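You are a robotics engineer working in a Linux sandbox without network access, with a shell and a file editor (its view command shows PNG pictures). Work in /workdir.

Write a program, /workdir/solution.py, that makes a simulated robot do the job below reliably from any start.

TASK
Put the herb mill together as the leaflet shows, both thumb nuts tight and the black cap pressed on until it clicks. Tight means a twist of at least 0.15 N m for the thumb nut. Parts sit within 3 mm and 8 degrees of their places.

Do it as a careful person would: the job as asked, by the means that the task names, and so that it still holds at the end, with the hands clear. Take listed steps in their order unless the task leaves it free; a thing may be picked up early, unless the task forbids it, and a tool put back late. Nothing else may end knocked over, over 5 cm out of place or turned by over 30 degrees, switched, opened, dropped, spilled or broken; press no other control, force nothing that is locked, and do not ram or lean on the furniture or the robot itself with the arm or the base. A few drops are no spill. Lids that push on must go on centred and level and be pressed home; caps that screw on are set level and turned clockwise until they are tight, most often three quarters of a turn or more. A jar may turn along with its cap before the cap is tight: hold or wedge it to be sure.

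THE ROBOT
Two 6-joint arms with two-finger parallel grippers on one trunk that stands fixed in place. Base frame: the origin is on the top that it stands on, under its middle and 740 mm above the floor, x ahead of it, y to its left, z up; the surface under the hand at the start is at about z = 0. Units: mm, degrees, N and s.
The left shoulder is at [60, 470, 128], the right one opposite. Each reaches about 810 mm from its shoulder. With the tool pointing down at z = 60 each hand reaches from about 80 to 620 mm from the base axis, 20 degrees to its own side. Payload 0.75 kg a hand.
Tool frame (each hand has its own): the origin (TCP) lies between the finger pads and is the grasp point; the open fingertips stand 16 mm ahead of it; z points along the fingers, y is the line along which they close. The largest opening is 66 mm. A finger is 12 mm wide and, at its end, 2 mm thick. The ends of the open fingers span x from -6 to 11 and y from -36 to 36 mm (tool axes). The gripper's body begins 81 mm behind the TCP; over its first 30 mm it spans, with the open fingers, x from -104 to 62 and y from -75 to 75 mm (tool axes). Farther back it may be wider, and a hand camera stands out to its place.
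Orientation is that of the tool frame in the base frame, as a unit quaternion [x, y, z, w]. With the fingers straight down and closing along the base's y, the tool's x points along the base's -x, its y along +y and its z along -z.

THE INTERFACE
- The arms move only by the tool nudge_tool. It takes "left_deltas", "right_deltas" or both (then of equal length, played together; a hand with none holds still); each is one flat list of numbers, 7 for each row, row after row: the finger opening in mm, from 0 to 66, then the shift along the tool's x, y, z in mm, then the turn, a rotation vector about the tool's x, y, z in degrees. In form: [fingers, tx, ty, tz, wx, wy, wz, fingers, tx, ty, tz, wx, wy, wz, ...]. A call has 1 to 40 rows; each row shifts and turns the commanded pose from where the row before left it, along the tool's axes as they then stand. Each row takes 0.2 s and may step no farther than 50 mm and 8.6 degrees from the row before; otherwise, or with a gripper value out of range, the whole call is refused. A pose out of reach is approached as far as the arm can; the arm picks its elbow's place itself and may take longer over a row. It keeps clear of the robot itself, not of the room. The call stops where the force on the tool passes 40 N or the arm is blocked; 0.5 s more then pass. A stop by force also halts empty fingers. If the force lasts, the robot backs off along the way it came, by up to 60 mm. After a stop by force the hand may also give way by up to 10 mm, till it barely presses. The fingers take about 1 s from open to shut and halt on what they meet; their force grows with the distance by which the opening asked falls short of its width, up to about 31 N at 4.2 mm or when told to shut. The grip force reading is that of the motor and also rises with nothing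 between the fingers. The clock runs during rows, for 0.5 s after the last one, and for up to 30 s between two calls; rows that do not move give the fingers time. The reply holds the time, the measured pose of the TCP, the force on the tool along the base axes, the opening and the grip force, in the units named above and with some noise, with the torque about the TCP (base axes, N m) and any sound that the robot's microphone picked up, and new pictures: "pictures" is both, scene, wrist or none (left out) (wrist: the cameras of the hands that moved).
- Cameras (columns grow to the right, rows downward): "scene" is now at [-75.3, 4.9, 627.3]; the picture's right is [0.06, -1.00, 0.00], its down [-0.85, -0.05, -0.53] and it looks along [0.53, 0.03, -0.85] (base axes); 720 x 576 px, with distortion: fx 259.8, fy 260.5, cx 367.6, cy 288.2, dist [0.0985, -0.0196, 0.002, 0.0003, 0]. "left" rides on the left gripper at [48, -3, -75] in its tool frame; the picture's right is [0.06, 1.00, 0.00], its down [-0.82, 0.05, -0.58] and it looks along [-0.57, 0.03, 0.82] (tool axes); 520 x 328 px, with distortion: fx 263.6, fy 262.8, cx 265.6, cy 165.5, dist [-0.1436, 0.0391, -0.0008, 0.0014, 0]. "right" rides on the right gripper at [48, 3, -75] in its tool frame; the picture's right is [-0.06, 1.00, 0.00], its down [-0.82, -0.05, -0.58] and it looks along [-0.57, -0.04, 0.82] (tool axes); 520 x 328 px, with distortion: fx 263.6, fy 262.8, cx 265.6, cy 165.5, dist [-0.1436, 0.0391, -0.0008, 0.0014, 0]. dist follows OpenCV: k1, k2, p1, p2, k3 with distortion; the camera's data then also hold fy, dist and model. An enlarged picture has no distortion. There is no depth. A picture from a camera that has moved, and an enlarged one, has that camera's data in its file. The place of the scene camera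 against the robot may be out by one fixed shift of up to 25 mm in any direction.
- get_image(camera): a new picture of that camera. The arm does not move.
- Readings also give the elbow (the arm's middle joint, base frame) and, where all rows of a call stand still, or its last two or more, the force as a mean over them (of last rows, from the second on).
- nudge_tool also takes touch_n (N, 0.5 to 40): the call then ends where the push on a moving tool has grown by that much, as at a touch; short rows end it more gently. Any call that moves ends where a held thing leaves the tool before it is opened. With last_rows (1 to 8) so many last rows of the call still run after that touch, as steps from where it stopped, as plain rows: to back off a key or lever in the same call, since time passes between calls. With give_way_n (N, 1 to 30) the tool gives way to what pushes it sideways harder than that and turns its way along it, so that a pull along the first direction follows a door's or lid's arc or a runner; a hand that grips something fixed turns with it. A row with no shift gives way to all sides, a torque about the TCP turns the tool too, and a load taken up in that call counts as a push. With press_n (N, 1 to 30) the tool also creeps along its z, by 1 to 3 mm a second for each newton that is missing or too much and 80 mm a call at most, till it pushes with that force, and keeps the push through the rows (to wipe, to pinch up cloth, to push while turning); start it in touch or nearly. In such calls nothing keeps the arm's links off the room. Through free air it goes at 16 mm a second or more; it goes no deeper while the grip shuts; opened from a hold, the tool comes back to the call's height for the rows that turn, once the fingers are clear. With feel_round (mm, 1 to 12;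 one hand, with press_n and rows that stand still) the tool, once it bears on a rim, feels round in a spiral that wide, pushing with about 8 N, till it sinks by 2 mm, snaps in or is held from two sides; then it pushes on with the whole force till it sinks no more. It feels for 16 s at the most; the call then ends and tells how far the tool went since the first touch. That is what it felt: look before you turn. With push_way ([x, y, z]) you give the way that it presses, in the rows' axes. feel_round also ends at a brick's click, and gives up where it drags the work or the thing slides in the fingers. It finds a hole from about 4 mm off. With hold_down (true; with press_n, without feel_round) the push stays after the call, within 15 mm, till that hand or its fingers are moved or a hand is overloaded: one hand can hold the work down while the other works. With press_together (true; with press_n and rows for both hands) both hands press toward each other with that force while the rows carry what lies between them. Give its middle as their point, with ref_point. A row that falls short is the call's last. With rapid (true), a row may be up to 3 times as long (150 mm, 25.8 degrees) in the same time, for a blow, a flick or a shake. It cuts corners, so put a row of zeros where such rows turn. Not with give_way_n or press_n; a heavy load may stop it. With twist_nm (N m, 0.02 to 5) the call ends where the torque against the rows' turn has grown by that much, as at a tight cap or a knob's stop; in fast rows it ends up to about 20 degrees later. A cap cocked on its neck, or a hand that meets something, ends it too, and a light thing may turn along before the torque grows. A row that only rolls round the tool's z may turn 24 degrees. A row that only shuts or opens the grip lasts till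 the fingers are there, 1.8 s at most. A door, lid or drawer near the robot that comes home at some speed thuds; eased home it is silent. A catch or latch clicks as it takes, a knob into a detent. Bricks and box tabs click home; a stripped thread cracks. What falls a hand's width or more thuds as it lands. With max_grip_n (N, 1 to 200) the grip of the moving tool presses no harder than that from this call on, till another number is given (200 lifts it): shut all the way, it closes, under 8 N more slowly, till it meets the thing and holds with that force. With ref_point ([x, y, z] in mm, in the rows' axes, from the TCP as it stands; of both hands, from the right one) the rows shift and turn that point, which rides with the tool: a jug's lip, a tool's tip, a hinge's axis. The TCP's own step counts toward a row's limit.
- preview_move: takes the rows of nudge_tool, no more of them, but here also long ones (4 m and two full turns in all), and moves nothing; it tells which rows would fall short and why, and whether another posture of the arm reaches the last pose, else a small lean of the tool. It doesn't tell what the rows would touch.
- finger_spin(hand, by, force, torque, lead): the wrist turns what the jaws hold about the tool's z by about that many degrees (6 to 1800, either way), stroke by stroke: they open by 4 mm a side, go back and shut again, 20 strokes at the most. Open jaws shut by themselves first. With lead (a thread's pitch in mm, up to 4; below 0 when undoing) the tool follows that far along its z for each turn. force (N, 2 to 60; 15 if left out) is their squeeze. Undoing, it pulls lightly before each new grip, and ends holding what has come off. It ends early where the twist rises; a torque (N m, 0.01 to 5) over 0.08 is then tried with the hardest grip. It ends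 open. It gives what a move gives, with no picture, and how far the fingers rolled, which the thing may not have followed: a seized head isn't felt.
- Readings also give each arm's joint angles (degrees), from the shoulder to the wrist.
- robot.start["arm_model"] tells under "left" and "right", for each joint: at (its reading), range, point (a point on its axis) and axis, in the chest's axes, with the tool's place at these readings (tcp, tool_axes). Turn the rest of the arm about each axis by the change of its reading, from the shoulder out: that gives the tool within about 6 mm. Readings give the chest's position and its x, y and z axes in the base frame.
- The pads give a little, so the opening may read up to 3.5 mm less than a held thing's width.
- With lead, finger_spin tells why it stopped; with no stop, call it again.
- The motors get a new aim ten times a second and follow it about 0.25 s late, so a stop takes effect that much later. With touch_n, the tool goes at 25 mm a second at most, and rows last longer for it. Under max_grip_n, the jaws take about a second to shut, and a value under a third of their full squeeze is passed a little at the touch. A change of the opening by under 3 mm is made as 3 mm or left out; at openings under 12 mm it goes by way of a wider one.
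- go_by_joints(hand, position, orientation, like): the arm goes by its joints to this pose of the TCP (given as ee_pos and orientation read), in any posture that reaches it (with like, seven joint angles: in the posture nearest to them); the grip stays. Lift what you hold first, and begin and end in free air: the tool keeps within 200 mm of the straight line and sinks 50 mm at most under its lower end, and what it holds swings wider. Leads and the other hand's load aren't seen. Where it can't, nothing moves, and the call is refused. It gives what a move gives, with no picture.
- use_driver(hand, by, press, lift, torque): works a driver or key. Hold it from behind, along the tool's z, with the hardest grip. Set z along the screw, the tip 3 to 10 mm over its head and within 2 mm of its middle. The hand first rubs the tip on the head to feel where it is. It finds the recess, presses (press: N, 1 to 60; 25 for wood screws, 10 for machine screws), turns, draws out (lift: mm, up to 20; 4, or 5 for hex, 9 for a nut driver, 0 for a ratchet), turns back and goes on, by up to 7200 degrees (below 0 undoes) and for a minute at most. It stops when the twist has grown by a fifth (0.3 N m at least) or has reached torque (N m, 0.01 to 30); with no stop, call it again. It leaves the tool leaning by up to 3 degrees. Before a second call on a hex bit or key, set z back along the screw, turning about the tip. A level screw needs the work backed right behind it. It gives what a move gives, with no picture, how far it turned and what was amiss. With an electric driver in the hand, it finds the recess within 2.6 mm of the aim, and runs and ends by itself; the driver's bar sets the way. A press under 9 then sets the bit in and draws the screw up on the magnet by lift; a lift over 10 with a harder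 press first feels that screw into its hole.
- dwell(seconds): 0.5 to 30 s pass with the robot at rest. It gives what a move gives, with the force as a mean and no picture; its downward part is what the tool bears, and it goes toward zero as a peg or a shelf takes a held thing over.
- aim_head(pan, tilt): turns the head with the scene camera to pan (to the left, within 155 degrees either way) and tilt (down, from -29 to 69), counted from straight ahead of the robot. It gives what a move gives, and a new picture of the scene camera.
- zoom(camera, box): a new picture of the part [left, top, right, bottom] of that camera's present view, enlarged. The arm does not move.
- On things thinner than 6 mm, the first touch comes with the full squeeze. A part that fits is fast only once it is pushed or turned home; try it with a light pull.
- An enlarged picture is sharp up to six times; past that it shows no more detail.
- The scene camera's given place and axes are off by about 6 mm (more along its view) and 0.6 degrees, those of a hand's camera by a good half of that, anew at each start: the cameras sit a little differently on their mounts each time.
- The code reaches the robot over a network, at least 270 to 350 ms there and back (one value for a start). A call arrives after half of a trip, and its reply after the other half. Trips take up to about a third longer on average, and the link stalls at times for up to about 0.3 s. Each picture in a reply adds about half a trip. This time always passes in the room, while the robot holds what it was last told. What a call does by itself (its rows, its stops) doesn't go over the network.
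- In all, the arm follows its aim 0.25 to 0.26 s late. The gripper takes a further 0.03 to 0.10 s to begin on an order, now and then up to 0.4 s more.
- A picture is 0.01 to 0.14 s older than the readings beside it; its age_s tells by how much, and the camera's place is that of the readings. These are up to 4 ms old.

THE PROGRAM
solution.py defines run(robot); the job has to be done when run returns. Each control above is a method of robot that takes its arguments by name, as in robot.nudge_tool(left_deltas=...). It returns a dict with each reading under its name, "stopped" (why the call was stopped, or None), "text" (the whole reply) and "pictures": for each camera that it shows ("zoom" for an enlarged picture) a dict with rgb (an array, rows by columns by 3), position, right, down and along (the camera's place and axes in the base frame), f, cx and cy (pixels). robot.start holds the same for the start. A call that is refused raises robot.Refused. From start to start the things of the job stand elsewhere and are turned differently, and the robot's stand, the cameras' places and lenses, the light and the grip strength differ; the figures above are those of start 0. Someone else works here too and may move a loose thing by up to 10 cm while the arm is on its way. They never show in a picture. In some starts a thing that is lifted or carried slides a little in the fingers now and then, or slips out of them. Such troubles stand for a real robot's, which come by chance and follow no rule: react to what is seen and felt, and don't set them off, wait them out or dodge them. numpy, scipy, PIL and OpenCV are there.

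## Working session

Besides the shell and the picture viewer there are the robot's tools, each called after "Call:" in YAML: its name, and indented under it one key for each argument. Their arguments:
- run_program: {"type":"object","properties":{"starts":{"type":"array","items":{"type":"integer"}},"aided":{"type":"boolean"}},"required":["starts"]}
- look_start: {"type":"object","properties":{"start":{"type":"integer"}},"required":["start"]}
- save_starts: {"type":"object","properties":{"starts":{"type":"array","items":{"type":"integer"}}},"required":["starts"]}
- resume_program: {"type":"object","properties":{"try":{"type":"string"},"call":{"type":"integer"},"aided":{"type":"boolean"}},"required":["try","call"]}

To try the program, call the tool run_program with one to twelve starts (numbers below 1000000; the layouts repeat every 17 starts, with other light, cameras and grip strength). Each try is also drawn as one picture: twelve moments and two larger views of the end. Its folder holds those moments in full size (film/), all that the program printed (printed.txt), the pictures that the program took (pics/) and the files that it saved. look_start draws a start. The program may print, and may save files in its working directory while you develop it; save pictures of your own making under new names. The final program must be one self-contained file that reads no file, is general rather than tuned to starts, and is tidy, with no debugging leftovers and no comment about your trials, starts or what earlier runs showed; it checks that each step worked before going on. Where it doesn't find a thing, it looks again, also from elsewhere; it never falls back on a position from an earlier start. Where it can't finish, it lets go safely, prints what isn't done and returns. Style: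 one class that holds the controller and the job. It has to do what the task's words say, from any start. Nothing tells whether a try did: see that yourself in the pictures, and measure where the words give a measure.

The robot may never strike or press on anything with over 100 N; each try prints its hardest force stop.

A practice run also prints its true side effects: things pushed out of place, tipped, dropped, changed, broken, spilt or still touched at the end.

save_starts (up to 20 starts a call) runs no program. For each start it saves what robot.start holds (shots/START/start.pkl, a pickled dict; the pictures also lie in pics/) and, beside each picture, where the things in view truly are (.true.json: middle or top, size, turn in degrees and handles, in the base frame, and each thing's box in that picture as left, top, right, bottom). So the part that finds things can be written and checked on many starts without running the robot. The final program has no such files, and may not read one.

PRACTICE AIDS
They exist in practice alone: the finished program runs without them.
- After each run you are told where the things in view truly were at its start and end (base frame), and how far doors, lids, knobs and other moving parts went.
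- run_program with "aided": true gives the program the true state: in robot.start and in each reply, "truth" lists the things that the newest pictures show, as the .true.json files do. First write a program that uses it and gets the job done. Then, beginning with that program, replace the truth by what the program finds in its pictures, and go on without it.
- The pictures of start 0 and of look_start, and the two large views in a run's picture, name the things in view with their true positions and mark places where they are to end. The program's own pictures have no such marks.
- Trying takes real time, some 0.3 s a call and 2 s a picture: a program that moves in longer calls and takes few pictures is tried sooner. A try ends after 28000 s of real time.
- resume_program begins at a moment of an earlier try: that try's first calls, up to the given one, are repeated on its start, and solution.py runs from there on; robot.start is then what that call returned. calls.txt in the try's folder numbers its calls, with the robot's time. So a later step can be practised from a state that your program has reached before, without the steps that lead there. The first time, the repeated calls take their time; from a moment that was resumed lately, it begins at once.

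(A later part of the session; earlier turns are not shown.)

```bash
cd /workdir/dev; cat src/70_handling.py src/80_job.py
```

```text
    # ----------------------------------------------------------- planning

    def strains(self, arm, tools):
        """The arm's strain at each of many poses of the tool; infinite where the hand would meet the table."""
        lowest = (tools[..., 2, :3] @ hand_hull(0).corners.T).min(-1) + tools[..., 2, 3]
        return np.where(lowest > 0.5, strain(self.joints(arm, tools)), np.inf)

    def awkwardness(self, arm, tools, opening, room):
        """How strained and cramped the arm is at the tool's poses and on its way back from the first of them.

        It is infinite where the arm cannot be there.
        """
        tools = np.array([*tools, *[tools[0] @ frame(UP * -back) for back in (20, 45)]])
        postures = self.joints(arm, tools)
        worst = strain(postures).max()
        if worst == np.inf or np.abs(postures - postures[0]).max() > 100 or any(
                self.clearance(arm, q, room, opening) < 0.5 for q in postures):
            return np.inf
        gap = min(hull_gap(hand_hull(round(opening + 2)), raised(tool, 7), room.cloud) for tool in tools)
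        return worst + 0.3 * max(0, 8 - gap)

    def misgiving(self, name, arm, tool):
        """A cost for holding the hand much as it was held in earlier attempts at this part."""
        return 2 * sum(tried.name == name and tried.side == arm.side and tried.way @ tool[:3, 2] > 0.94
                       for tried in self.tried)

    def holds(self, name, seats, choices):
        """The hands and grasps that can have a part at one of the seats, each with its best seat; the best first.

        A seat has the part's pose there, the poses that it passes on its way in, and a cost.
        """
        room, found = self.surroundings([name]), []
        poses, costs = np.array([(seat.pose, *seat.passes) for seat in seats]), np.array([seat.cost for seat in seats])
        for arm, grasp in product(self.arms, choices if seats else ()):
            tools, best = poses @ grasp.pose, Record(cost=np.inf)
            bounds = 2 * self.strains(arm, tools).max(1) + costs + grasp.cost
            for k in np.argsort(bounds):
                if bounds[k] >= best.cost:
                    break
                cost = (2 * self.awkwardness(arm, tools[k], grasp.opening, room) + costs[k] + grasp.cost
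                        + self.misgiving(name, arm, tools[k, 0]))
                if cost < best.cost:
                    best = Record(arm=arm, grasp=grasp, seat=seats[k], cost=cost)
            if best.cost < np.inf:
                found.append(best)
        return sorted(found, key=lambda hold: hold.cost)

    def best_hold(self, name, holds, pose, room):
        """The best of the holds that also suits the part in this pose, or in one just like it; or None."""
        if not holds:
            return None
        starts, best = pose @ twins(KIND[name]), Record(cost=np.inf)
        tools = starts @ np.array([[hold.grasp.pose] for hold in holds])
        bounds = np.where([[hold.arm is self.arms[0]] for hold in holds], *[self.strains(arm, tools) for arm in self.arms])
        bounds += [[hold.cost] for hold in holds]
        for k in np.argsort(bounds, None):
            if bounds.flat[k] >= best.cost:
                break
            hold, start = holds[k // len(starts)], starts[k % len(starts)]
            cost = hold.cost + self.awkwardness(hold.arm, [start @ hold.grasp.pose], hold.grasp.opening, room)
            if cost < best.cost:
                best = Record(arm=hold.arm, grasp=hold.grasp, start=start, seat=hold.seat, cost=cost)
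        return best if best.cost < np.inf else None

    def seats(self, name):
        """The poses that a part may have in its place, each with those that it passes on the way."""
        kind = KIND[name]
        height, gates = SEATS[kind]
        taken = [self.things[other].pose[1, 3] for other in self.fitted if KIND[other] == "nut"]
        places = [y for y in (STUD_Y, -STUD_Y) if y not in taken] if kind == "nut" else [0]
        swing = {"nut": STROKE / 2, "crank": 33}.get(kind, 0)
        yaws = {"hopper": (90, -90), "crank": (-90,)}.get(kind, range(0, 360, 15))
        return [seat_at(upright([0, y, height], yaw), upright([0, y, self.over(name)], yaw),
                        *[upright([0, y, height], yaw + way * swing) for way in (1, -1) if swing])
                for y, yaw in product(places, yaws)]

    @staticmethod
    def over(name):
        """The height at which a part is brought over its place."""
        height, gates = SEATS[KIND[name]]
        return max(height + gates[0], SPINDLE_TOP * (name == "hopper")) + 14

    def free_spots(self, name):
        """Places on the table with room for a part, the handiest for both arms first."""
        room, radius = self.surroundings([name]), norm(CLOUDS[KIND[name]][:, :2]).max()
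        low = cKDTree(room.cloud[room.cloud[:, 2] < 130, :2])
        spots = carry(self.base, [(x, y, 0) for x in range(140, 531, 30) for y in range(-390, 391, 30)])
        gaps = low.query(spots[:, :2])[0] - radius
        reach = np.max([norm(spots - carry(self.base, SHOULDER * [1, sign, 0])) for sign in (1, -1)], 0)
        return [spots[k] for k in np.argsort(reach - 2 * np.minimum(gaps, 45)) if gaps[k] > 18]

    def stops(self, name, holds, stance):
        """Seats on the table, in the stance and well spread, from which one of the holds can take a part up."""
        room, found, used = self.surroundings([name]), [], []
        for spot in self.free_spots(name):
            if len(used) == 16 or any(norm(spot - other) < 15 + 7 * len(used) for other in used):
                continue
            poses = [upright(spot, yaw) @ stance for yaw in range(0, 360 if period(KIND[name], stance) else 1, 30)]
            plans = [plan for plan in (self.best_hold(name, holds, pose, room) for pose in poses) if plan]
            found += [seat_at(twin, cost=plan.cost + slant(stance) / 10)
                      for plan in plans for twin in plan.start @ twins(KIND[name])]
            if plans:
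                used.append(spot)
        return found

    def plan_relay(self, name, holds):
        """The best way to put a part down anew, so that one of the holds can follow at once or after more such moves."""
        kind, start = KIND[name], self.things[name].pose
        fallen = slant(start) > 20 or kind == "spindle"
        for _ in range(4 if fallen else 2):
            stops = [stop for stance in resting(kind, start) for stop in self.stops(name, holds, stance)]
            holds = self.holds(name, stops, grasps(kind, fallen))
            plan = self.best_hold(name, holds, start, self.surroundings([name]))
            if plan:
                return plan
        raise Stuck(f"no hand can bring the {name} to its place")

    # ---------------------------------------------------- taking and putting

    def inspect(self, arm, name, reach):
        """Measure the pose of a part that stands before the hand."""
        thing = self.things[name]
        view = self.look(arm, carry(thing.pose, CLOUDS[thing.kind]), reach + 5)
        others = self.in_the_way(view, thing.pose[:3, 3], [name])
        found = refine(view, thing.kind, polish(view, thing.kind, thing.pose, reach, reach, others).pose, others,
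                       (3, 3, 2, 0.6, 0.6, 3), (9, 7, 5, 4, 3, 2, 1.5))
        if found.quality < LIKENESS[thing.kind] - 0.2:
            self.vacant.append(self.things.pop(name).pose[:3, 3])
            raise Trouble(f"the {name} is not where it was")
        error = thing.pose[2, 3] - found.pose[2, 3]     # the part's height is known better than the hand's
        thing.pose, arm.local = raised(found.pose, error), raised(arm.local, error)

    def approach(self, name, plan):
        """Bring the open fingers round a part with the planned hand and grasp."""
        arm, grasp, thing = plan.arm, plan.grasp, self.things[name]
        self.park(self.other(arm))
        self.set_fingers(arm, grasp.opening)
        self.travel(arm, thing.pose @ grasp.pose @ frame(UP * -45))
        self.inspect(arm, name, 14)
        self.slide(arm, thing.pose @ grasp.pose @ frame(UP * -18))
        self.inspect(arm, name, 4)
        self.slide(arm, thing.pose @ grasp.pose, 4)
        self.settle(arm, thing.pose @ grasp.pose, UP * 12, 1.0, 1.0)

    def grasp(self, name, plan):
        arm, grasp, thing = plan.arm, plan.grasp, self.things[name]
        self.approach(name, plan)
        self.set_fingers(arm, 0)
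        if not -4.5 < self.width(arm) - grasp.width < 2:
            self.let_go(arm, grasp.opening)
            raise Trouble(f"the fingers missed the {name}")
        in_hand = inverse(self.tool(arm)) @ thing.pose
        in_hand[1, 3] -= carry(in_hand @ grasp.pose, UP * 12)[1]
        arm.held = Record(name=name, kind=thing.kind, pose=in_hand, grasp=grasp, origin=thing.pose)
        del self.things[name]

    def lift(self, arm):
        """Raise the held part; it is first drawn off the spindle, out of the slot or from under the mill's plate."""
        pose, tool, rise = self.load(arm), self.tool(arm), 25
        if arm.held.kind == "box" and in_slot(pose, -10):
            self.bring(arm, frame(AHEAD * (slot(-12) - pose)[0, 3]) @ pose, free=False)
        elif norm(pose[:2, 3]) < 10 and pose[2, 3] > 40:
            rise = max(rise, self.over(arm.held.name) - pose[2, 3])
        elif carry(pose, CLOUDS[arm.held.kind])[:, 2].min() < 12:
            room = self.surroundings()

            def space(shift):
                return min(self.clearance(arm, self.joints(arm, frame(shift + UP * h) @ tool), room) for h in (12, 25, 45))

            if space(0) < 5:
                aside = max((turn(UP * way) @ AHEAD * 20 for way in range(0, 360, 30)),
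                            key=lambda shift: space(shift) + space(shift / 2))
                self.slide(arm, raised(tool, 4), 2, free=False)
                self.slide(arm, frame(aside + UP * 5) @ tool, 4, free=False)
        self.slide(arm, raised(self.tool(arm), rise), 4, free=False)

    def load(self, arm):
        """The pose of the part in the hand."""
        return self.tool(arm) @ arm.held.pose

    def regard(self, arm):
        """Measure how the part lies in the fingers. Returns whether it shows there."""
        held, tool, pose = arm.held, self.tool(arm), self.load(arm)
        view = self.look(arm, carry(pose, CLOUDS[held.kind]), 7)
        grip = tool @ frame(UP * 12, turn([90, 0, 0]))
        others = view.screens + ([(self.assembly(), HOME)] if norm(pose[:2, 3]) < 110 else [])
        found = refine(view, held.kind, pose, others, (1.5, 1.5, 0.5, 0.5, 0.5, 1), (14, 9, 7, 5, 3, 2, 1.5), grip)
        for plane, reach, turns in [(grip, 5, 14)] + [(pose, 2, 32)] * (held.kind in ("crank", "hopper")):
            moved = refine(view, held.kind, polish(view, held.kind, pose, reach, turns, others, plane).pose, others,
                           (2, 2, 0.5, 1, 1, 4), (9, 7, 5, 3, 2, 1.5), plane)
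            if moved.quality > found.quality + 0.04:
                found = moved
        shows = found.quality > LIKENESS[held.kind] - 0.25
        if shows:
            held.pose = inverse(tool) @ found.pose
        return shows

    def bring(self, arm, pose, step=4.0, **options):
        self.slide(arm, pose @ inverse(arm.held.pose), step, **options)

    def let_go(self, arm, opening):
        """Open the fingers and draw the hand back; what it held stays where it is."""
        if arm.held:
            self.things[arm.held.name] = Record(kind=arm.held.kind, pose=self.load(arm))
        arm.held = None
        self.set_fingers(arm, opening)
        self.slide(arm, self.tool(arm) @ frame(UP * -45), 5, free=False)

    def put_down(self, arm, pose):
        """Set the held part down on the table."""
        name = arm.held.name
        self.travel(arm, raised(pose, 25) @ inverse(arm.held.pose))
        self.regard(arm)
        self.bring(arm, raised(pose, -3), 3, free=False)
        self.let_go(arm, arm.held.grasp.opening)
        self.things[name].pose = frame((self.things[name].pose - pose)[:3, 3] * [1, 1, 0]) @ pose
        self.inspect(arm, name, 8)

    def take(self, name, plan):
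        self.things[name].pose = plan.start
        self.grasp(name, plan)
        self.lift(plan.arm)
        self.regard(plan.arm)

    def fetch(self, name, seats, choices):
        """Take up a part so that it can go to one of the seats, passing it on by the table if need be."""
        endings = self.holds(name, seats, choices)
        for _ in range(5):
            plan = self.best_hold(name, endings, self.things[name].pose, self.surroundings([name]))
            if plan:
                self.take(name, plan)
                self.tried.append(Record(name=name, side=plan.arm.side, way=(plan.seat.pose @ plan.grasp.pose)[:3, 2]))
                return plan
            plan = self.plan_relay(name, endings)
            self.take(name, plan)
            self.put_down(plan.arm, plan.seat.pose)
        raise Stuck(f"no hand can bring the {name} to its place")

    # ------------------------------------------------------- at the mill

    def assembly(self):
        return merged([(SHAPES[self.things[name].kind], self.things[name].pose) for name in ["mill", *self.fitted]])

    def orient(self, arm, *points):
        """Take a picture of the mill and of the points, and correct the arm's idea of its place from it."""
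        points = [block(-54, 54, -76, 76, 67, 67).reshape(-1, 3), UP[None] * 175, *points]
        solids = [(SHAPES[self.things[name].kind], self.things[name].pose) for name in self.loose()
                  if norm(self.things[name].pose[:2, 3]) < 110]
        if arm and arm.held:
            points.append(carry(self.load(arm), CLOUDS[arm.held.kind]))
            solids.append((SHAPES[arm.held.kind], self.load(arm)))
        view = self.look(arm, np.concatenate(points), 4)
        found = resect(view, view.pose, self.assembly(), 4, view.screens + solids, (2, 0.5))
        if found.quality > 0.5:
            if arm:
                arm.local = shifted(HOME, difference(found.pose @ inverse(view.pose) @ arm.local, HOME))
                view.screens = [(view.screens[0][0], self.tool(arm))]
            view.pose = found.pose
        return view

    def check_load(self, arm):
        """Measure the held part against the mill."""
        self.orient(arm)
        if not self.regard(arm):
            raise Trouble(f"the {arm.held.name} does not show in the fingers")

    def height(self, arm, seat):
        """How far the held part is above the seat."""
        return self.load(arm)[2, 3] - seat[2, 3]

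    def bear(self, arm, force, path=(), **options):
        """Have the robot press straight down with the force, while the arm follows the path."""
        aims = [q + joints_for(arm.side, arm.aim) - arm.q for q in path]
        self.play(arm, aims, 4, press_n=force, push_way=(-arm.aim[2, :3]).tolist(), **options)
        self.take_up_aim(arm)

    def wiggle(self, arm, seat, angle):
        """Turn the held part to and fro about its axis while it bears down, and end at the seat's heading."""
        level = raised(seat, self.height(arm, seat))
        poses = [self.tool(arm)] + [level @ upright([0, 0, 0], way * angle) @ inverse(arm.held.pose)
                                    for way in (0, 1, 0, -1, 0)]
        self.bear(arm, 3, [q for a, b in zip(poses, poses[1:]) for q in self.line(arm, a, b, 1.5)])

    def sinking(self, arm):
        """How the held part moves for a degree of the shoulder."""
        return self.base[:3, :3] @ jacobian(arm.side, arm.q + arm.errors[3:9], arm.held.pose[:3, 3])[:3, 1]

    def line_up(self, arm, pose):
        """Hold the part just clear of the pose, where the shoulder alone can lower it there."""
        way = self.sinking(arm)
        over = frame(4 * way / way[2]) @ pose
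        self.bring(arm, over, free=False)
        self.check_load(arm)
        self.settle(arm, over @ inverse(arm.held.pose), arm.held.pose[:3, 3], 0.5, 1.5)

    def descend(self, arm, height, force):
        """Lower the held part with the shoulder alone, so that the other joints stay put, and press on."""
        shoulder, aim = np.eye(6)[1], joints_for(arm.side, arm.aim)
        end = arm.q + shoulder * (height - self.load(arm)[2, 3]) / self.sinking(arm)[2]
        step = shoulder * (end + self.lag(arm, end, shoulder) - aim)
        aims = [aim + step * k / 6 for k in range(1, 7)]
        if self.play(arm, aims + [aims[-1], aims[-1] + self.give(arm, UP * -force)]):
            self.take_up_aim(arm)

    def enter(self, arm, seat, gate, tactics):
        """Lower the held part past the height above its seat at which it has to find a hole or a pin.

        Where it stays on the rim, the tactics are tried in turn: to feel round, or to wiggle by an angle.
        """
        for _ in range(4):
            self.line_up(arm, raised(seat, gate))
            self.descend(arm, seat[2, 3] + gate - 2.5, 3)
            for tactic in tactics:
                if self.height(arm, seat) < gate - 2.5:
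                    return
                if tactic == "feel":
                    self.bear(arm, 4, feel_round=3)
                else:
                    self.wiggle(arm, seat, tactic)
            if self.height(arm, seat) < gate - 2.5:
                return
        raise Trouble(f"the {arm.held.name} does not find its way onto the mill")

    def confirm(self, arm, name, seat):
        """Look at a part that was let go of, and count it as fitted if it sits in its place."""
        view, thing = self.orient(arm, carry(seat, CLOUDS[KIND[name]])), self.things[name]
        others = view.screens + [(self.assembly(), HOME)]
        sags = (0, 4, 8) if name == "crank" else (0,)      # the crank hangs in its play until the cap is on
        found = max((refine(view, thing.kind, seat @ frame(axes=turn([0, sag, 0])), others, (0.6, 0.6, 3, 3, 3, 3),
                            (12, 9, 7, 5, 4, 3, 2, 1.5)) for sag in sags), key=lambda trial: trial.quality)
        thing.pose = found.pose
        miss = difference(found.pose, seat)
        if found.quality < 0.5 or norm(miss[:3]) > 2.5 + max(sags) / 6 or norm(miss[3:]) > 5 + max(sags):
            raise Trouble(f"the {name} does not sit in its place")
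        thing.pose = found.pose if name == "crank" else seat
        self.fitted.append(name)

    def carry_over(self, name, choices):
        """Take a part and hold it over its place."""
        plan = self.fetch(name, self.seats(name), choices)
        arm, seat = plan.arm, plan.seat.pose
        self.travel(arm, raised(seat, self.over(name) - seat[2, 3]) @ inverse(arm.held.pose))
        self.orient(arm)
        return arm, seat

    def set_on(self, name):
        """Bring a part over the mill and lower it onto its seat."""
        arm, seat = self.carry_over(name, grasps(KIND[name]))
        gates = SEATS[KIND[name]][1]
        for gate in gates:
            last = {"hopper": ("feel", 2.5), "crank": (15, 33)}.get(name) if gate == gates[-1] else None
            self.enter(arm, seat, gate, last or ("feel",))
        self.bring(arm, raised(seat, -1), 3, push=UP * -4)
        for angle in {"hopper": (2.5, 2.5), "crank": (15, 33, 33)}.get(name, (8, 8)):
            if self.height(arm, seat) > 2.3:
                self.wiggle(arm, seat, angle)
        self.follow(arm, [arm.q], free=False)
        if name == "crank" and self.height(arm, seat) > 5:      # the other parts slide home by their weight
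            raise Trouble("the crank sticks on the spindle")
        self.let_go(arm, arm.held.grasp.opening)
        self.confirm(arm, name, seat)

    # ------------------------------------------------------ the thumb nuts

    def roll(self, arm, rows, **options):
        """Play rows of finger opening, shift along the fingers and roll about them. Returns why it stopped."""
        for opening, shift, angle in rows:
            arm.opening, arm.aim = opening, arm.aim @ upright(UP * shift, angle)
        return self.nudge(arm, np.ravel([(opening, 0, 0, shift, 0, 0, angle) for opening, shift, angle in rows]),
                          **options)

    def start_thread(self, arm, seat):
        """Set the held nut on the middle of its stud and give it a first turn."""
        top = raised(seat, SEATS["nut"][1][0]) @ upright([0, 0, 0], STROKE / 2)
        for _ in range(4):
            self.line_up(arm, raised(top, 2))
            self.descend(arm, top[2, 3] - 0.5, 3)
            if norm((self.load(arm) - top)[:2, 3]) < 2:
                self.roll(arm, [(0, 0, STROKE / 4)] * 4)
                self.things[arm.held.name], arm.held = Record(kind="nut", pose=top), None
                return
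        raise Trouble(f"the {arm.held.name} could not be set on its stud")

    def straddle(self, arm, name, seat, grasp, stroke=STROKE):
        """Hold the open fingers round the nut, ready for a stroke. Returns its height above the seat."""
        self.set_fingers(arm, grasp.width + 6)
        view, thing = self.orient(arm), self.things[name]
        start = raised(seat, thing.pose[2, 3] - seat[2, 3])
        found = refine(view, "nut", start, view.screens + [(self.assembly(), HOME)], (1, 1, 1.5, 2, 2, 0))
        thing.pose = found.pose
        if found.quality < 0.55 or slant(found.pose) > 6 or norm((found.pose - seat)[:2, 3]) > 1.3:
            raise Trouble(f"the {name} does not sit level on its stud")
        height = found.pose[2, 3] - seat[2, 3]
        self.settle(arm, raised(seat, height + 0.5) @ upright([0, 0, 0], stroke / 2) @ grasp.pose, UP * 12, 1.5, 1.2)
        self.follow(arm, [arm.q], free=False)
        return height

    def run_down(self, arm, name, seat, grasp):
        """Turn the nut down in short strokes, with a light grip that slips once it is seated."""
        back, forth = ([(opening, 0, 0)] + [(opening, 0, way * STROKE / 2)] * 2 + [(opening, 0, 0)]
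                       for opening, way in ((grasp.width + 6, -1), (grasp.width - 2.4, 1)))
        pressing = [(0, 0, 0), (0, 4, 0), (0, 0, STROKE / 2), (0, 0, STROKE / 2), (0, -4, 0)]
        heights = []
        while len(heights) < 4 or heights[-4] - heights[-1] > 0.5:
            heights.append(self.straddle(arm, name, seat, grasp))
            if heights[-1] < 0.5:
                return
            stroke = pressing if heights[-1] > 5.6 else forth
            self.roll(arm, stroke + (back + stroke) * 3)
            if 1.3 < heights[-1] <= 5.6:
                self.roll(arm, (back + stroke) * 5)
        if heights[-1] > 1.5:
            raise Trouble(f"the {name} does not run down its stud")

    def tighten(self, arm, name, seat, grasp):
        """Turn the nut slowly with the full grip until it has twice withstood the twist."""
        withstood = 0
        for _ in range(24):
            self.straddle(arm, name, seat, grasp, 24)
            stopped = self.roll(arm, [(0, 0, 0)] * 2 + [(0, 0, 3)] * 8, twist_nm=TWIST)
            withstood = withstood + 1 if "torque" in (stopped or "") else 0
            if stopped:
                self.set_fingers(arm, grasp.width + 6)
                self.take_up_aim(arm)
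            if withstood == 2:
                return
        raise Trouble(f"the {name} does not get tight")

    def screw_on(self, name):
        """Set a nut on a free stud, unless it has caught the thread of one already, and turn it tight."""
        choices, seats = [grasp for grasp in grasps("nut") if slant(grasp.pose) > 179], self.seats(name)
        pose = self.things[name].pose
        caught = [seat for seat in seats if norm((pose - seat.pose)[:3, 3]) < 5 and slant(pose) < 6]
        if caught:
            plan = self.holds(name, caught, choices)[0]
            arm, seat, grasp = plan.arm, plan.seat.pose, plan.grasp
            self.things[name].pose = frame(pose[:3, 3], seat[:3, :3])
            self.approach(name, plan)
        else:
            arm, seat = self.carry_over(name, choices)
            grasp = arm.held.grasp
            self.start_thread(arm, seat)
        self.run_down(arm, name, seat, grasp)
        self.tighten(arm, name, seat, grasp)
        self.let_go(arm, grasp.width + 6)
        self.confirm(arm, name, seat)
```

```bash
cd /workdir/dev; cat src/85_rest.py src/90_run.py; cat x9.py debug.py; cat t50.py t26.py
```

```text
    # -------------------------------------- the cap, the box and the crank

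    def press_on(self, name):
        """Set the cap on the spindle and press harder and harder until it clicks."""
        arm, seat = self.carry_over(name, grasps("cap"))
        self.snapped = False
        self.enter(arm, seat, SEATS["cap"][1][0], ("feel",))
        for force in (8, 13, 18, 23, 28, 33):
            if not self.snapped:
                self.follow(arm, [arm.q], push=UP * -force, still=3)
        self.follow(arm, [arm.q], free=False)
        self.let_go(arm, arm.held.grasp.opening)
        if not self.snapped:
            raise Trouble("the cap did not click")
        self.confirm(arm, name, seat)

    def shove(self, arm, tool_at, depth, end, step, limit):
        """Move the box deeper in steps, pushing harder, up to the limit, where it does not give.

        tool_at gives the tool's pose for each depth of the box. Returns the depth that was reached.
        """
        force = 0.0
        while depth < end - 1 and force <= limit:
            goal = min(depth + step, end)
            self.follow(arm, [self.joints(arm, tool_at(goal))], push=AHEAD * force)
            reached = goal + (carry(self.tool(arm), UP * 16) - carry(tool_at(goal), UP * 16))[0]
            force = force + 1.2 if reached < depth + 1.5 else max(0.0, force - 0.1 * max(0, reached - goal))
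            depth = reached
        self.follow(arm, [arm.q], free=False)
        return depth

    def feed(self, arm, depth):
        """Rest the rear end of the held box on the mill's foot, and slide it this far into the slot."""
        nosed = frame(axes=turn([0, 0.7, 0]))
        for aside in (0, 3, -3, 0, 6, -6):
            ready = frame(LEFT * aside) @ slot(-7) @ nosed
            self.bring(arm, raised(ready, 5), free=False)
            self.check_load(arm)
            self.settle(arm, raised(ready, 4) @ inverse(arm.held.pose), carry(arm.held.pose, [52.5, 0, 0]), 1.0)
            self.descend(arm, FLOOR - 2, 0.5)
            offset = frame([0, aside, np.clip(self.height(arm, ready) + 0.3, -2, 3)])
            reached = self.shove(arm, lambda at: offset @ slot(at) @ nosed @ inverse(arm.held.pose), -7, depth, 3.5, 7)
            if reached > 10:
                return
            self.bring(arm, offset @ slot(-9), free=False)
        raise Trouble("the box does not go into its slot")

    def plan_push(self, name, depth):
        """The best hand for pushing the box home from this depth, and the tool's pose for each depth."""
        def course(first, last):
            swing = difference(last, first)[3:]
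            return lambda at: slot(at) @ touching_knob(
                turn(swing * np.clip((at - depth) / max(BOX_DEPTH - depth, 10), 0, 1)) @ first[:3, :3])

        room, best = self.surroundings([name]), Record(cost=np.inf)
        tools = [touching_knob(pointing(yaw, lean) @ turn(UP * roll)) for yaw, lean, roll in
                 product(range(-105, 106, 15), range(10, 61, 10), range(0, 360, 90)) if pointing(yaw, lean)[0, 2] < 0.55]
        for arm in self.arms:
            starts, ends = (sorted([(self.awkwardness(arm, [slot(at) @ tool], 0, room) + self.misgiving(name, arm, tool), k)
                                    for k, tool in enumerate(tools)])[:25] for at in (depth - 6, BOX_DEPTH + 6))
            for (near, a), (far, b) in product(starts, ends):
                cost = near + far + norm(difference(tools[b], tools[a])[3:]) / 15
                if cost < best.cost:
                    tool_at = course(tools[a], tools[b])
                    if self.awkwardness(arm, list(map(tool_at, np.linspace(depth, BOX_DEPTH, 9))), 0, room) < np.inf:
                        best = Record(arm=arm, tool_at=tool_at, cost=cost)
        if best.cost == np.inf:
            raise Stuck("no hand can push the box home")
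        return best.arm, best.tool_at

    def push_home(self, name):
        """Push the box in by its knob with the shut fingers, until it goes no farther."""
        box = self.things[name]
        depth = box.pose[0, 3] - slot(0)[0, 3]
        arm, tool_at = self.plan_push(name, depth)
        limit = min(2.5 + 1.2 * sum(tried.name == name for tried in self.tried), 7)
        self.tried.append(Record(name=name, side=arm.side, way=tool_at(depth)[:3, 2]))
        self.park(self.other(arm))
        self.set_fingers(arm, 0)
        self.travel(arm, tool_at(depth - 6) @ frame(UP * -45))
        view = self.orient(arm, carry(box.pose, CLOUDS["box"]))
        others = view.screens + [(self.assembly(), HOME)]
        seen = refine(view, "box", polish(view, "box", box.pose, 8, 3, others).pose, others, (3, 3, 3, 1, 1, 2))
        miss = frame(carry(seen.pose if seen.quality > 0.55 else box.pose, KNOB) - carry(slot(depth), KNOB))
        self.slide(arm, miss @ tool_at(depth - 6), 4)
        self.settle(arm, miss @ tool_at(depth - 6), UP * 16, 1.5)
        depth = self.shove(arm, lambda at: miss @ tool_at(at), depth - 6, BOX_DEPTH + 8, 7, limit)
        box.pose = slot(min(depth, BOX_DEPTH))
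        self.slide(arm, miss @ tool_at(depth - 14), 4, free=False)
        self.let_go(arm, 8)
        self.set_fingers(arm, 66)
        self.park(arm)
        self.search_slot(name)

    def slide_in(self, name):
        """Feed the box into its slot as far as the hand has room, and push it home."""
        if not in_slot(self.things[name].pose, 8):
            seats = [seat_at(slot(depth), slot(-12), raised(slot(-12), 30), cost=150 / depth) for depth in (16, 24, 36, 48)]
            plan = self.fetch(name, seats, grasps("box"))
            arm = plan.arm
            self.travel(arm, plan.seat.passes[1] @ inverse(arm.held.pose))
            self.orient(arm)
            self.bring(arm, raised(slot(-12), 8), free=False)
            self.feed(arm, plan.seat.pose[0, 3] - slot(0)[0, 3])
            self.let_go(arm, plan.grasp.opening)
        if not in_slot(self.things[name].pose, BOX_DEPTH - 1.5):
            self.push_home(name)
        if name not in self.things or not in_slot(self.things[name].pose, BOX_DEPTH - 1.5):
            raise Trouble("the box is not home")
        self.fitted.append(name)

    def crank_offset(self, seat):
        """Look which way the fitted crank points, and tell the turn that it is short of its seat."""
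        crank = self.things["crank"] = Record(kind="crank", pose=seat)
        view = self.orient(None)
        others = self.in_the_way(view, seat[:3, 3], ["crank"])
        found = refine(view, "crank", polish(view, "crank", seat, 1, 180, others, seat).pose, others, (0.6, 0.6, 1, 2, 2, 3))
        if found.quality < 0.5:
            raise Trouble("the crank does not show on the spindle")
        crank.pose = found.pose
        return wrap(heading(seat[:3, 0]) - heading(found.pose[:3, 0]))

    def point_crank(self, again):
        """Turn the crank by its knob until it points as in the leaflet, if it has swung aside."""
        seat = self.seats("crank")[0].pose
        choices = [grasp for grasp in grasps("crank", True) if grasp.width > 20 and slant(grasp.pose) > 140]
        for _ in range(7):
            self.clear_hands()
            offset = self.crank_offset(seat)
            if abs(offset) < 4:
                return
            crank = self.things["crank"]
            arc = [upright([0, 0, 0], angle) for angle in np.linspace(0, np.clip(offset, -60, 60), 13)]
            holds = self.holds("crank", [seat_at(*[swing @ crank.pose for swing in arc[::-4]])], choices)
            plan = self.best_hold("crank", holds, crank.pose, self.surroundings(["crank"]))
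            if not plan:
                raise Stuck("no hand can reach the crank's knob")
            self.approach("crank", plan)
            self.set_fingers(plan.arm, 0)
            self.follow(plan.arm, [self.joints(plan.arm, swing @ self.tool(plan.arm)) for swing in arc], free=False)
            crank.pose = arc[-1] @ crank.pose
            self.let_go(plan.arm, plan.grasp.opening)
        raise Trouble("the crank does not stay as it is turned")

    # ------------------------------------------------------ the whole job

    def put_back(self, arm):
        """Put the held part on a free spot of the table, or else where it was taken from."""
        held = arm.held
        self.lift(arm)
        grasp = Record(pose=inverse(held.pose), opening=held.grasp.opening, cost=0)
        stops = [seat_at(upright(spot, yaw) @ stance @ twin, cost=rank / 10 + slant(stance) / 10)
                 for stance in resting(held.kind, held.origin) for rank, spot in enumerate(self.free_spots(held.name)[:60])
                 for yaw in range(0, 360 if period(held.kind, stance) else 1, 30) for twin in twins(held.kind)]
        poses = [hold.seat.pose for hold in self.holds(held.name, stops, [grasp]) if hold.arm is arm]
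        self.put_down(arm, poses[0] if poses else held.origin)

    def withdraw(self, arm):
        """Draw the empty hand back from what it is near, and raise it over all that may lie on the table."""
        room = self.surroundings()
        if self.clearance(arm, arm.q, room) < 15:
            self.let_go(arm, min(self.width(arm) + 6, 66) if arm.opening < self.width(arm) - 1.5 else arm.opening)
        start, path = self.tool(arm), []
        least = min(self.clearance(arm, arm.q, room), 8) - 1
        for rise in range(10, round(150 - start[2, 3]), 10):
            path.append(self.joints(arm, raised(start, rise)))
            if self.clearance(arm, path[-1], room) < least:
                path.pop()
                break
        if path:
            self.follow(arm, path, free=False)

    def clear_hands(self):
        """Put down whatever is held, and park both arms."""
        for arm in self.arms:
            if arm.held and self.width(arm) < arm.held.grasp.width / 2:
                arm.held = None
            for _ in range(3):
                if arm.held:
                    with suppress(Trouble):
                        self.put_back(arm)
            if arm.held:
                self.let_go(arm, arm.held.grasp.opening)
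            if np.abs(arm.q - PARKED).max() > 4:
                self.withdraw(arm)
                self.park(arm)

    def take_stock(self, name):
        """Find all loose parts anew, and see whether the one in work has come to sit in its place."""
        self.clear_hands()
        if name == "box" and (name not in self.things or in_slot(self.things[name].pose, -10)):
            self.search_slot(name)
        known = dict(self.things)
        self.survey(fallen=True)
        for part in self.loose():
            if part in ORDER and self.things[part] is not known.get(part) or part == name != "box":
                self.examine(part)
        if name not in self.things and name != "box":
            for arm in self.arms:
                self.park(arm)
            self.search_mill(name)
        self.find_all(fallen=True)
        if name in self.things and KIND[name] not in ("nut", "box") and (name != "cap" or self.snapped):
            pose = self.things[name].pose
            seat = min((seat.pose for seat in self.seats(name)), key=lambda seat: norm(difference(pose, seat)))
            if norm((pose - seat)[:3, 3]) < 5:
                with suppress(Trouble):
                    self.confirm(None, name, seat)

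    def persist(self, task, step):
        """Carry out a step, starting it afresh where something goes wrong."""
        hopeless = 0
        for attempt in range(ATTEMPTS):
            try:
                return step(attempt > 0)
            except (Trouble, self.robot.Refused, ValueError, LookupError) as trouble:
                print(f"Attempt {attempt + 1} to {task} failed: {trouble}.")
                hopeless += isinstance(trouble, Stuck)
                if hopeless == 3:
                    break
        raise Trouble(f"it was not possible to {task}")

    def prepare(self, again):
        """Find the mill and the parts, and get to know the arms."""
        if "mill" not in self.things:
            self.find_mill()
        elif again:
            self.clear_hands()
        self.survey()
        for arm in self.arms:
            if len(arm.sightings) < 4:
                self.calibrate(arm)
                self.park(arm)
        self.find_all()

    def fit_part(self, name, again):
        if again or name not in self.things:
            self.take_stock(name)
        if name not in self.things:
            raise Stuck(f"the {name} is nowhere to be seen")
        if name not in self.fitted:
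            {"nut": self.screw_on, "cap": self.press_on, "box": self.slide_in}.get(KIND[name], self.set_on)(name)

    def assemble(self):
        self.persist("find the mill and its parts", self.prepare)
        for name in ORDER:
            self.persist(f"fit the {name}", partial(self.fit_part, name))
        self.persist("point the crank as in the leaflet", self.point_crank)

    def work(self):
        try:
            self.assemble()
            print("The herb mill is put together.")
        except Trouble as trouble:
            undone = [name for name in ORDER if name not in self.fitted]
            print(f"Giving up: {trouble}. Parts not fitted: {', '.join(undone) or 'none'}.")
        with suppress(Trouble, self.robot.Refused):
            self.clear_hands()


def run(robot):
    MillAssembler(robot).work()
def run(robot): go(Debug(robot))
# ---- development only
import pickle, time, traceback, json, os
from PIL import Image
np.set_printoptions(precision=2, suppress=True, linewidth=200)
LOG = None
def log(*a):
    global LOG
    if LOG is None: LOG = open('log.txt', 'a')
    LOG.write(' '.join(map(str, a)) + '\n'); LOG.flush()
def draw(view, items, scale=1):
    im = cv2.resize(view.rgb, None, fx=scale, fy=scale, interpolation=cv2.INTER_CUBIC)
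    for k, (cam, s, T, others) in enumerate(items):
        i = outline(view, cam, s, T, others)
        for u, v in (project(view, carry(inverse(cam) @ T, s.points[i])) + .5) * scale - .5:
            im[int(round(v)), int(round(u))] = [(255, 0, 255), (0, 255, 255), (255, 255, 0)][k % 3]
    return im
class Debug(MillAssembler):
    n = 0; lastview = None; snapped = False
    def call(self, control, **k):
        r = super().call(control, **k); self.n += 1
        if 'truth' in r: self.state['truth'] = r['truth']
        odd = [l for l in r['text'].split('\n') if not l.startswith(('clock', 'left_', 'right_', 'chest', 'head pan', 'left joints', 'right joints')) and not (l.startswith('stops so far'))]
        if control not in ('zoom', 'get_image', 'aim_head') and odd: log('  #%d' % self.n, control, ' | '.join(odd)[:400])
        return r
    def look(self, *a, **k):
        v = super().look(*a, **k); v.n = self.n; return v
    def show(self, tag, view, items):
        Image.fromarray(draw(view, items)).save(f'o{view.n:04d}_{tag}.jpg', quality=88)
    def keep(self, name, **k):
        pickle.dump(k, open(name + '.pkl', 'wb'))
def slim(v):
    return {k: x for k, x in vars(v).items() if k not in ('tone', 'maps', 'screens', 'depth')}
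def fat(d):
    v = Record(**d); v.tone = np.log(cv2.GaussianBlur(v.rgb.astype(np.float32), (0, 0), 0.9) + 25); v.maps = {}; v.screens = []; v.depth = None; return v
KINDS = {'mill box': 'box', 'burr spindle': 'spindle', 'burr ring': 'ring', 'mill hopper': 'hopper', 'hopper lid': 'lid', 'setting collar': 'collar',
         'crank handle': 'crank', 'thumb nut': 'nut', 'spindle cap': 'cap', 'spindle rest': 'rest', 'leaflet': 'leaflet'}
def mill_xy(base):
    p = inverse(base)[:2, 3]
    return np.array(min([(350, 30), (350, 80), (300, 30), (300, 80), (200, 80), (200, 30), (250, 30), (250, 80)], key=lambda c: norm(p - c)), float)
def true_things(truth, base):
    out = {}; c = mill_xy(base)
    for t in (truth['things'] if isinstance(truth, dict) else truth):
        kind = KINDS.get(t['name'])
        if not kind: continue
        yaw = t['yaw'] + {'box': 90, 'leaflet': 90}.get(kind, 0)
        pose = upright([t['centre'][0] - c[0], t['centre'][1] - c[1], t['foot_top_z'][0]], yaw)
        if kind == 'crank': pose = pose @ frame([-29.5, 0, 0])
        name = {'nut': 'first nut', 'rest': 'spindle rest'}.get(kind, kind); name = name if name not in out else {'nut': 'second nut'}.get(kind, kind + '2')
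        out[name] = Record(kind=kind, pose=pose, tilt=t.get('tilt'))
    return out
def brief(T): return '%s t%.1f y%.1f' % (np.array2string(T[:3, 3], precision=1), slant(T), heading(T[:3, 0]))
import sys
_refine, _resect, M = refine, resect, [None]
def _tag():
    f = sys._getframe(2)
    return (f.f_back or f if f.f_code.co_name[0] == '<' else f).f_code.co_name
def refine(view, kind, pose, others, *a, **k):
    f = _refine(view, kind, pose, others, *a, **k); tag = _tag(); m = M[0]
    if m and hasattr(view, 'n') and tag not in ('search', 'recognise', 'find_leaflet') and tag[0] != '<':
        m.show(tag, view, [(view.pose, SHAPES[kind], f.pose, others)])
        T = true_things(m.state.get('truth') or [], m.base); T = [t for t in T.values() if t.kind == kind]
        t = min(T, key=lambda t: norm(t.pose[:3, 3] - f.pose[:3, 3])) if T else None
        log(' #%d' % m.n, tag, kind, 'q %.2f/%.2f' % (f.quality, f.share), brief(f.pose), '| true %s t%s y%.0f' % (t.pose[:3, 3].round(), t.tilt, heading(t.pose[:3, 0])) if t else '')
    return f
def resect(view, camera, shape, reach, others=(), *a, **k):
    f = _resect(view, camera, shape, reach, others, *a, **k); tag = _tag(); m = M[0]
    if m and tag == 'orient':
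        m.show(tag, view, [(f.pose, shape, HOME, others)]); log(' #%d' % m.n, tag, 'q %.2f' % f.quality, difference(f.pose, view.pose))
    return f
def _truth(self, *names):
    T = true_things(self.state.get('truth') or [], self.base)
    log('   truth', {k: '%s yaw %.0f tilt %s' % (t.pose[:3, 3], heading(t.pose[:3, 0]), t.tilt) for k, t in T.items() if k in names})
def _state(self, arm, tag=''):
    s = self.state; p = arm.side + '_'; f = lambda a: np.array2string(np.asarray(a, float), precision=1)
    log(' #%d' % self.n, tag, 't%.0f' % s['clock'], brief(self.load(arm)) if arm.held else 'tool ' + f(self.tool(arm)[:3, 3]), 'F', f(s[p + 'contact_force']), 'Mz %.2f' % s[p + 'ft_torque'][2], 'w', self.width(arm), 'lag', f(joints_for(arm.side, arm.aim) - arm.q))
    self.save(str(self.n), True)
def _save(self, tag, quiet=False):
    d = {k: v for k, v in vars(self).items() if k not in ('robot', 'state', 'lenses', 'nudge', 'assemble')}; d['lenses'] = {k: Record(f=v.f, c=v.c, size=v.size, dist=v.dist, pose=v.pose) for k, v in self.lenses.items()}
    os.makedirs('st', exist_ok=True); pickle.dump(d, open('st/%s.pkl' % tag, 'wb'))
    if not quiet: log('=== checkpoint', tag, 'call', self.n, 'clock', self.state['clock'], 'cpu %.0f' % time.process_time())
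def restore(cls, robot, *paths):
    import glob
    def far(p):
        d = pickle.load(open(p, 'rb'))
        return sum(norm(chain(a.side, a.q).pose[:3, 3] - robot.start[a.side + '_ee_pos']) for a in d['arms'])
    path = min((f for p in paths for f in glob.glob('/workdir/runs/' + p + '.pkl')), key=far)[14:-4]; log('restored', path)
    m = cls.__new__(cls); vars(m).update(pickle.load(open('/workdir/runs/' + path + '.pkl', 'rb'))); m.robot = robot; m.state = robot.start; M[0] = m; vars(m).setdefault("glances", []); return m
Debug.truth, Debug.tell, Debug.save = _truth, _state, _save
def _traced(name):
    def f(self, arm, *a, **k):
        r = getattr(MillAssembler, name)(self, arm, *a, **k)
        if hasattr(self, 'lenses'): self.tell(arm, name)
        return r
    setattr(Debug, name, f)
for _n in ('bring', 'settle', 'bear', 'let_go', 'descend'): _traced(_n)
def _grasp(self, name, plan):
    log('PLAN', name, plan.arm.side, 'cost %.1f' % plan.cost, 'lean %.0f' % (180 - slant(plan.grasp.pose)), 'to', plan.seat.pose[:3, 3].round(), 'w', plan.grasp.width, [self.joints(plan.arm, T @ plan.grasp.pose).round() for T in (self.things[name].pose, plan.seat.pose)])
    MillAssembler.grasp(self, name, plan)
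Debug.grasp = _grasp
def _init(self, robot): MillAssembler.__init__(self, robot); M[0] = self
Debug.__init__ = _init
def prepare(robot):
    m = Debug(robot); m.find_mill(); m.survey(); log('missing', m.missing(), {k: round(float(t.quality), 2) for k, t in m.things.items() if k != 'mill'})
    for arm in m.arms: m.calibrate(arm); log(arm.side, arm.errors); m.park(arm)
    m.find_all(); log('missing', m.missing()); m.ready = True; m.save('ready'); return m
_print = print
def print(*a, **k):
    if M[0]: log('PRINT', *a)
    _print(*a, **k)
def _fit_part(self, name, again):
    if name == 'spindle' and not again: log('missing', self.missing(), [a.errors for a in self.arms]); self.ready = True; self.save('ready')
    try: MillAssembler.fit_part(self, name, again)
    except (ValueError, LookupError): log(traceback.format_exc()); raise
    self.save(name.replace(' ', '_'))
def _search(self, coarse, fine, *a):
    before = set(self.things); MillAssembler.search(self, coarse, fine, *a); T = true_things(self.state.get('truth') or [], self.base)
    if 'ready' in vars(self):
        for k in set(self.things) - before:
            f = self.things[k]; t = min([t for t in T.values() if t.kind == f.kind], key=lambda t: norm(t.pose[:3, 3] - f.pose[:3, 3]), default=None)
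            log(' #%d FOUND' % self.n, k, 'by hand' if fine.screens else 'by head', 'q %.2f/%.2f' % (f.quality, f.share), brief(f.pose), '| true %s t%s y%.0f' % (t.pose[:3, 3].round(), t.tilt, heading(t.pose[:3, 0])) if t else '')
            fine.n = self.n; self.show('found_' + f.kind, fine, [(fine.pose, SHAPES[f.kind], f.pose, fine.screens)])
Debug.search = _search
def _take_stock(self, name):
    self.save('trouble%d' % self.n); MillAssembler.take_stock(self, name)
    log('STOCK', {k: brief(self.things[k].pose) for k in self.loose()}, 'missing', self.missing()); self.save('stock%d' % self.n)
Debug.fit_part, Debug.take_stock = _fit_part, _take_stock
def go(m, names=None):
    try:
        if names is not None: m.assemble = lambda: [m.persist('fit the ' + n, partial(m.fit_part, n)) for n in names if n not in m.fitted]
        m.work(); m.look(None); log('END', [(t['name'], t['centre'], t['yaw'], t.get('tilt')) for t in (lambda t: t['things'] if isinstance(t, dict) else t)(m.state.get('truth') or [])])
    except Exception: log(traceback.format_exc()); print('EXC')
def _follow(self, arm, path, push=None, **k):
    MillAssembler.follow(self, arm, path, push, **k)
    if push is not None and push[0]: log(' #%d' % self.n, 'push %.1f' % push[0], 'tip', carry(self.tool(arm), UP * 16).round(1), 'F', self.state[arm.side + '_contact_force'], 'q', arm.q.round())
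Debug.follow = _follow
def _roll(self, arm, rows, **k):
    r = MillAssembler.roll(self, arm, rows, **k)
    if k: log(' #%d' % self.n, 'twist Mz %.2f' % self.state[arm.side + '_ft_torque'][2], 'lag %.2f' % (joints_for(arm.side, arm.aim) - arm.q)[5], 'grip', self.state[arm.side + '_finger_force'], 'STOP' if r else '')
    return r
Debug.roll = _roll
from t46 import *
def blocks(op,T,cl):
    h=hand_hull(op); P=(cl-T[:3,3])@T[:3,:3]; H=(h.normals@P.T-h.levels[:,None]).reshape(len(h.levels)//6,6,-1).max(1); k,i=np.unravel_index(H.argmin(),H.shape); return round(H.min(),1),int(k),cl[i].round(),P[i].round()
for name,stage in (('collar','collar'),('collar','hopper'),('collar','spindle'),('second nut','second nut')):
  for off in (0,-1.5):
    m=upto(8,stage); room=m.surroundings([name]); k=KIND[name]; print(name,stage,off)
    for a in m.arms: a.errors[3]=off
    for g in grasps(k):
        best=[]
        for a in m.arms:
            for yaw in range(0,360,5):
                T=m.things[name].pose@upright([0,0,0],yaw)@g.pose; q=m.joints(a,T)
                if within_limits(q): best.append((blocks(round(g.opening),T,room.cloud),round(float(m.awkwardness(a,[T],g.opening,room)),1),a.side[0],q.round().tolist()))
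        if best and g.pose[2,0]>0: print('  lean %.0f'%(180-slant(g.pose)),'cam %.1f'%g.pose[2,0],max(best,key=lambda b:b[0][0]))
from h import *
import time,sys
for L in map(int,sys.argv[1:]):
  m=offline(L); s='L%d:'%L; t=time.time()
  for n in ORDER:
    k=KIND[n]
    if n not in m.things: s+=' %s?'%n; m.things[n]=Record(kind=k,pose=m.seats(n)[0].pose); m.fitted.append(n); continue
    if k=='box': seats=[seat_at(slot(depth), slot(-12), raised(slot(-12), 30), cost=150 / depth) for depth in (16, 24, 36, 48)]
    else: seats=m.seats(n)
    ch=[g for g in grasps(k) if k!='nut' or slant(g.pose)>179]
    E=m.holds(n,seats,ch); p=m.best_hold(n,E,m.things[n].pose,m.surroundings([n])); s+=' '+n[:3]+':'
    if not p and E:
      try: r=m.plan_relay(n,E); s+='R%.0f,'%r.cost; p=m.best_hold(n,E,r.seat.pose,m.surroundings([n]))
      except Trouble: s+='NORELAY'
    s+='%s%.0f/%.0f'%(p.arm.side[0],p.cost,180-slant(p.grasp.pose)) if p else 'NONE(%d)'%len(E)
    if k=='box':
      d=p.seat.pose[0,3]+102 if p else 24
      if p: s+=' w%.0f d%.0f'%(p.grasp.width,d)
      try: a,w=m.plan_push(n,d); s+=' push '+a.side[0]
      except Trouble: s+=' NOPUSH'
    m.things[n].pose=p.seat.pose if p else seats[0].pose; m.fitted.append(n)
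  print(s,'%.0fs'%(time.time()-t),flush=True)
```

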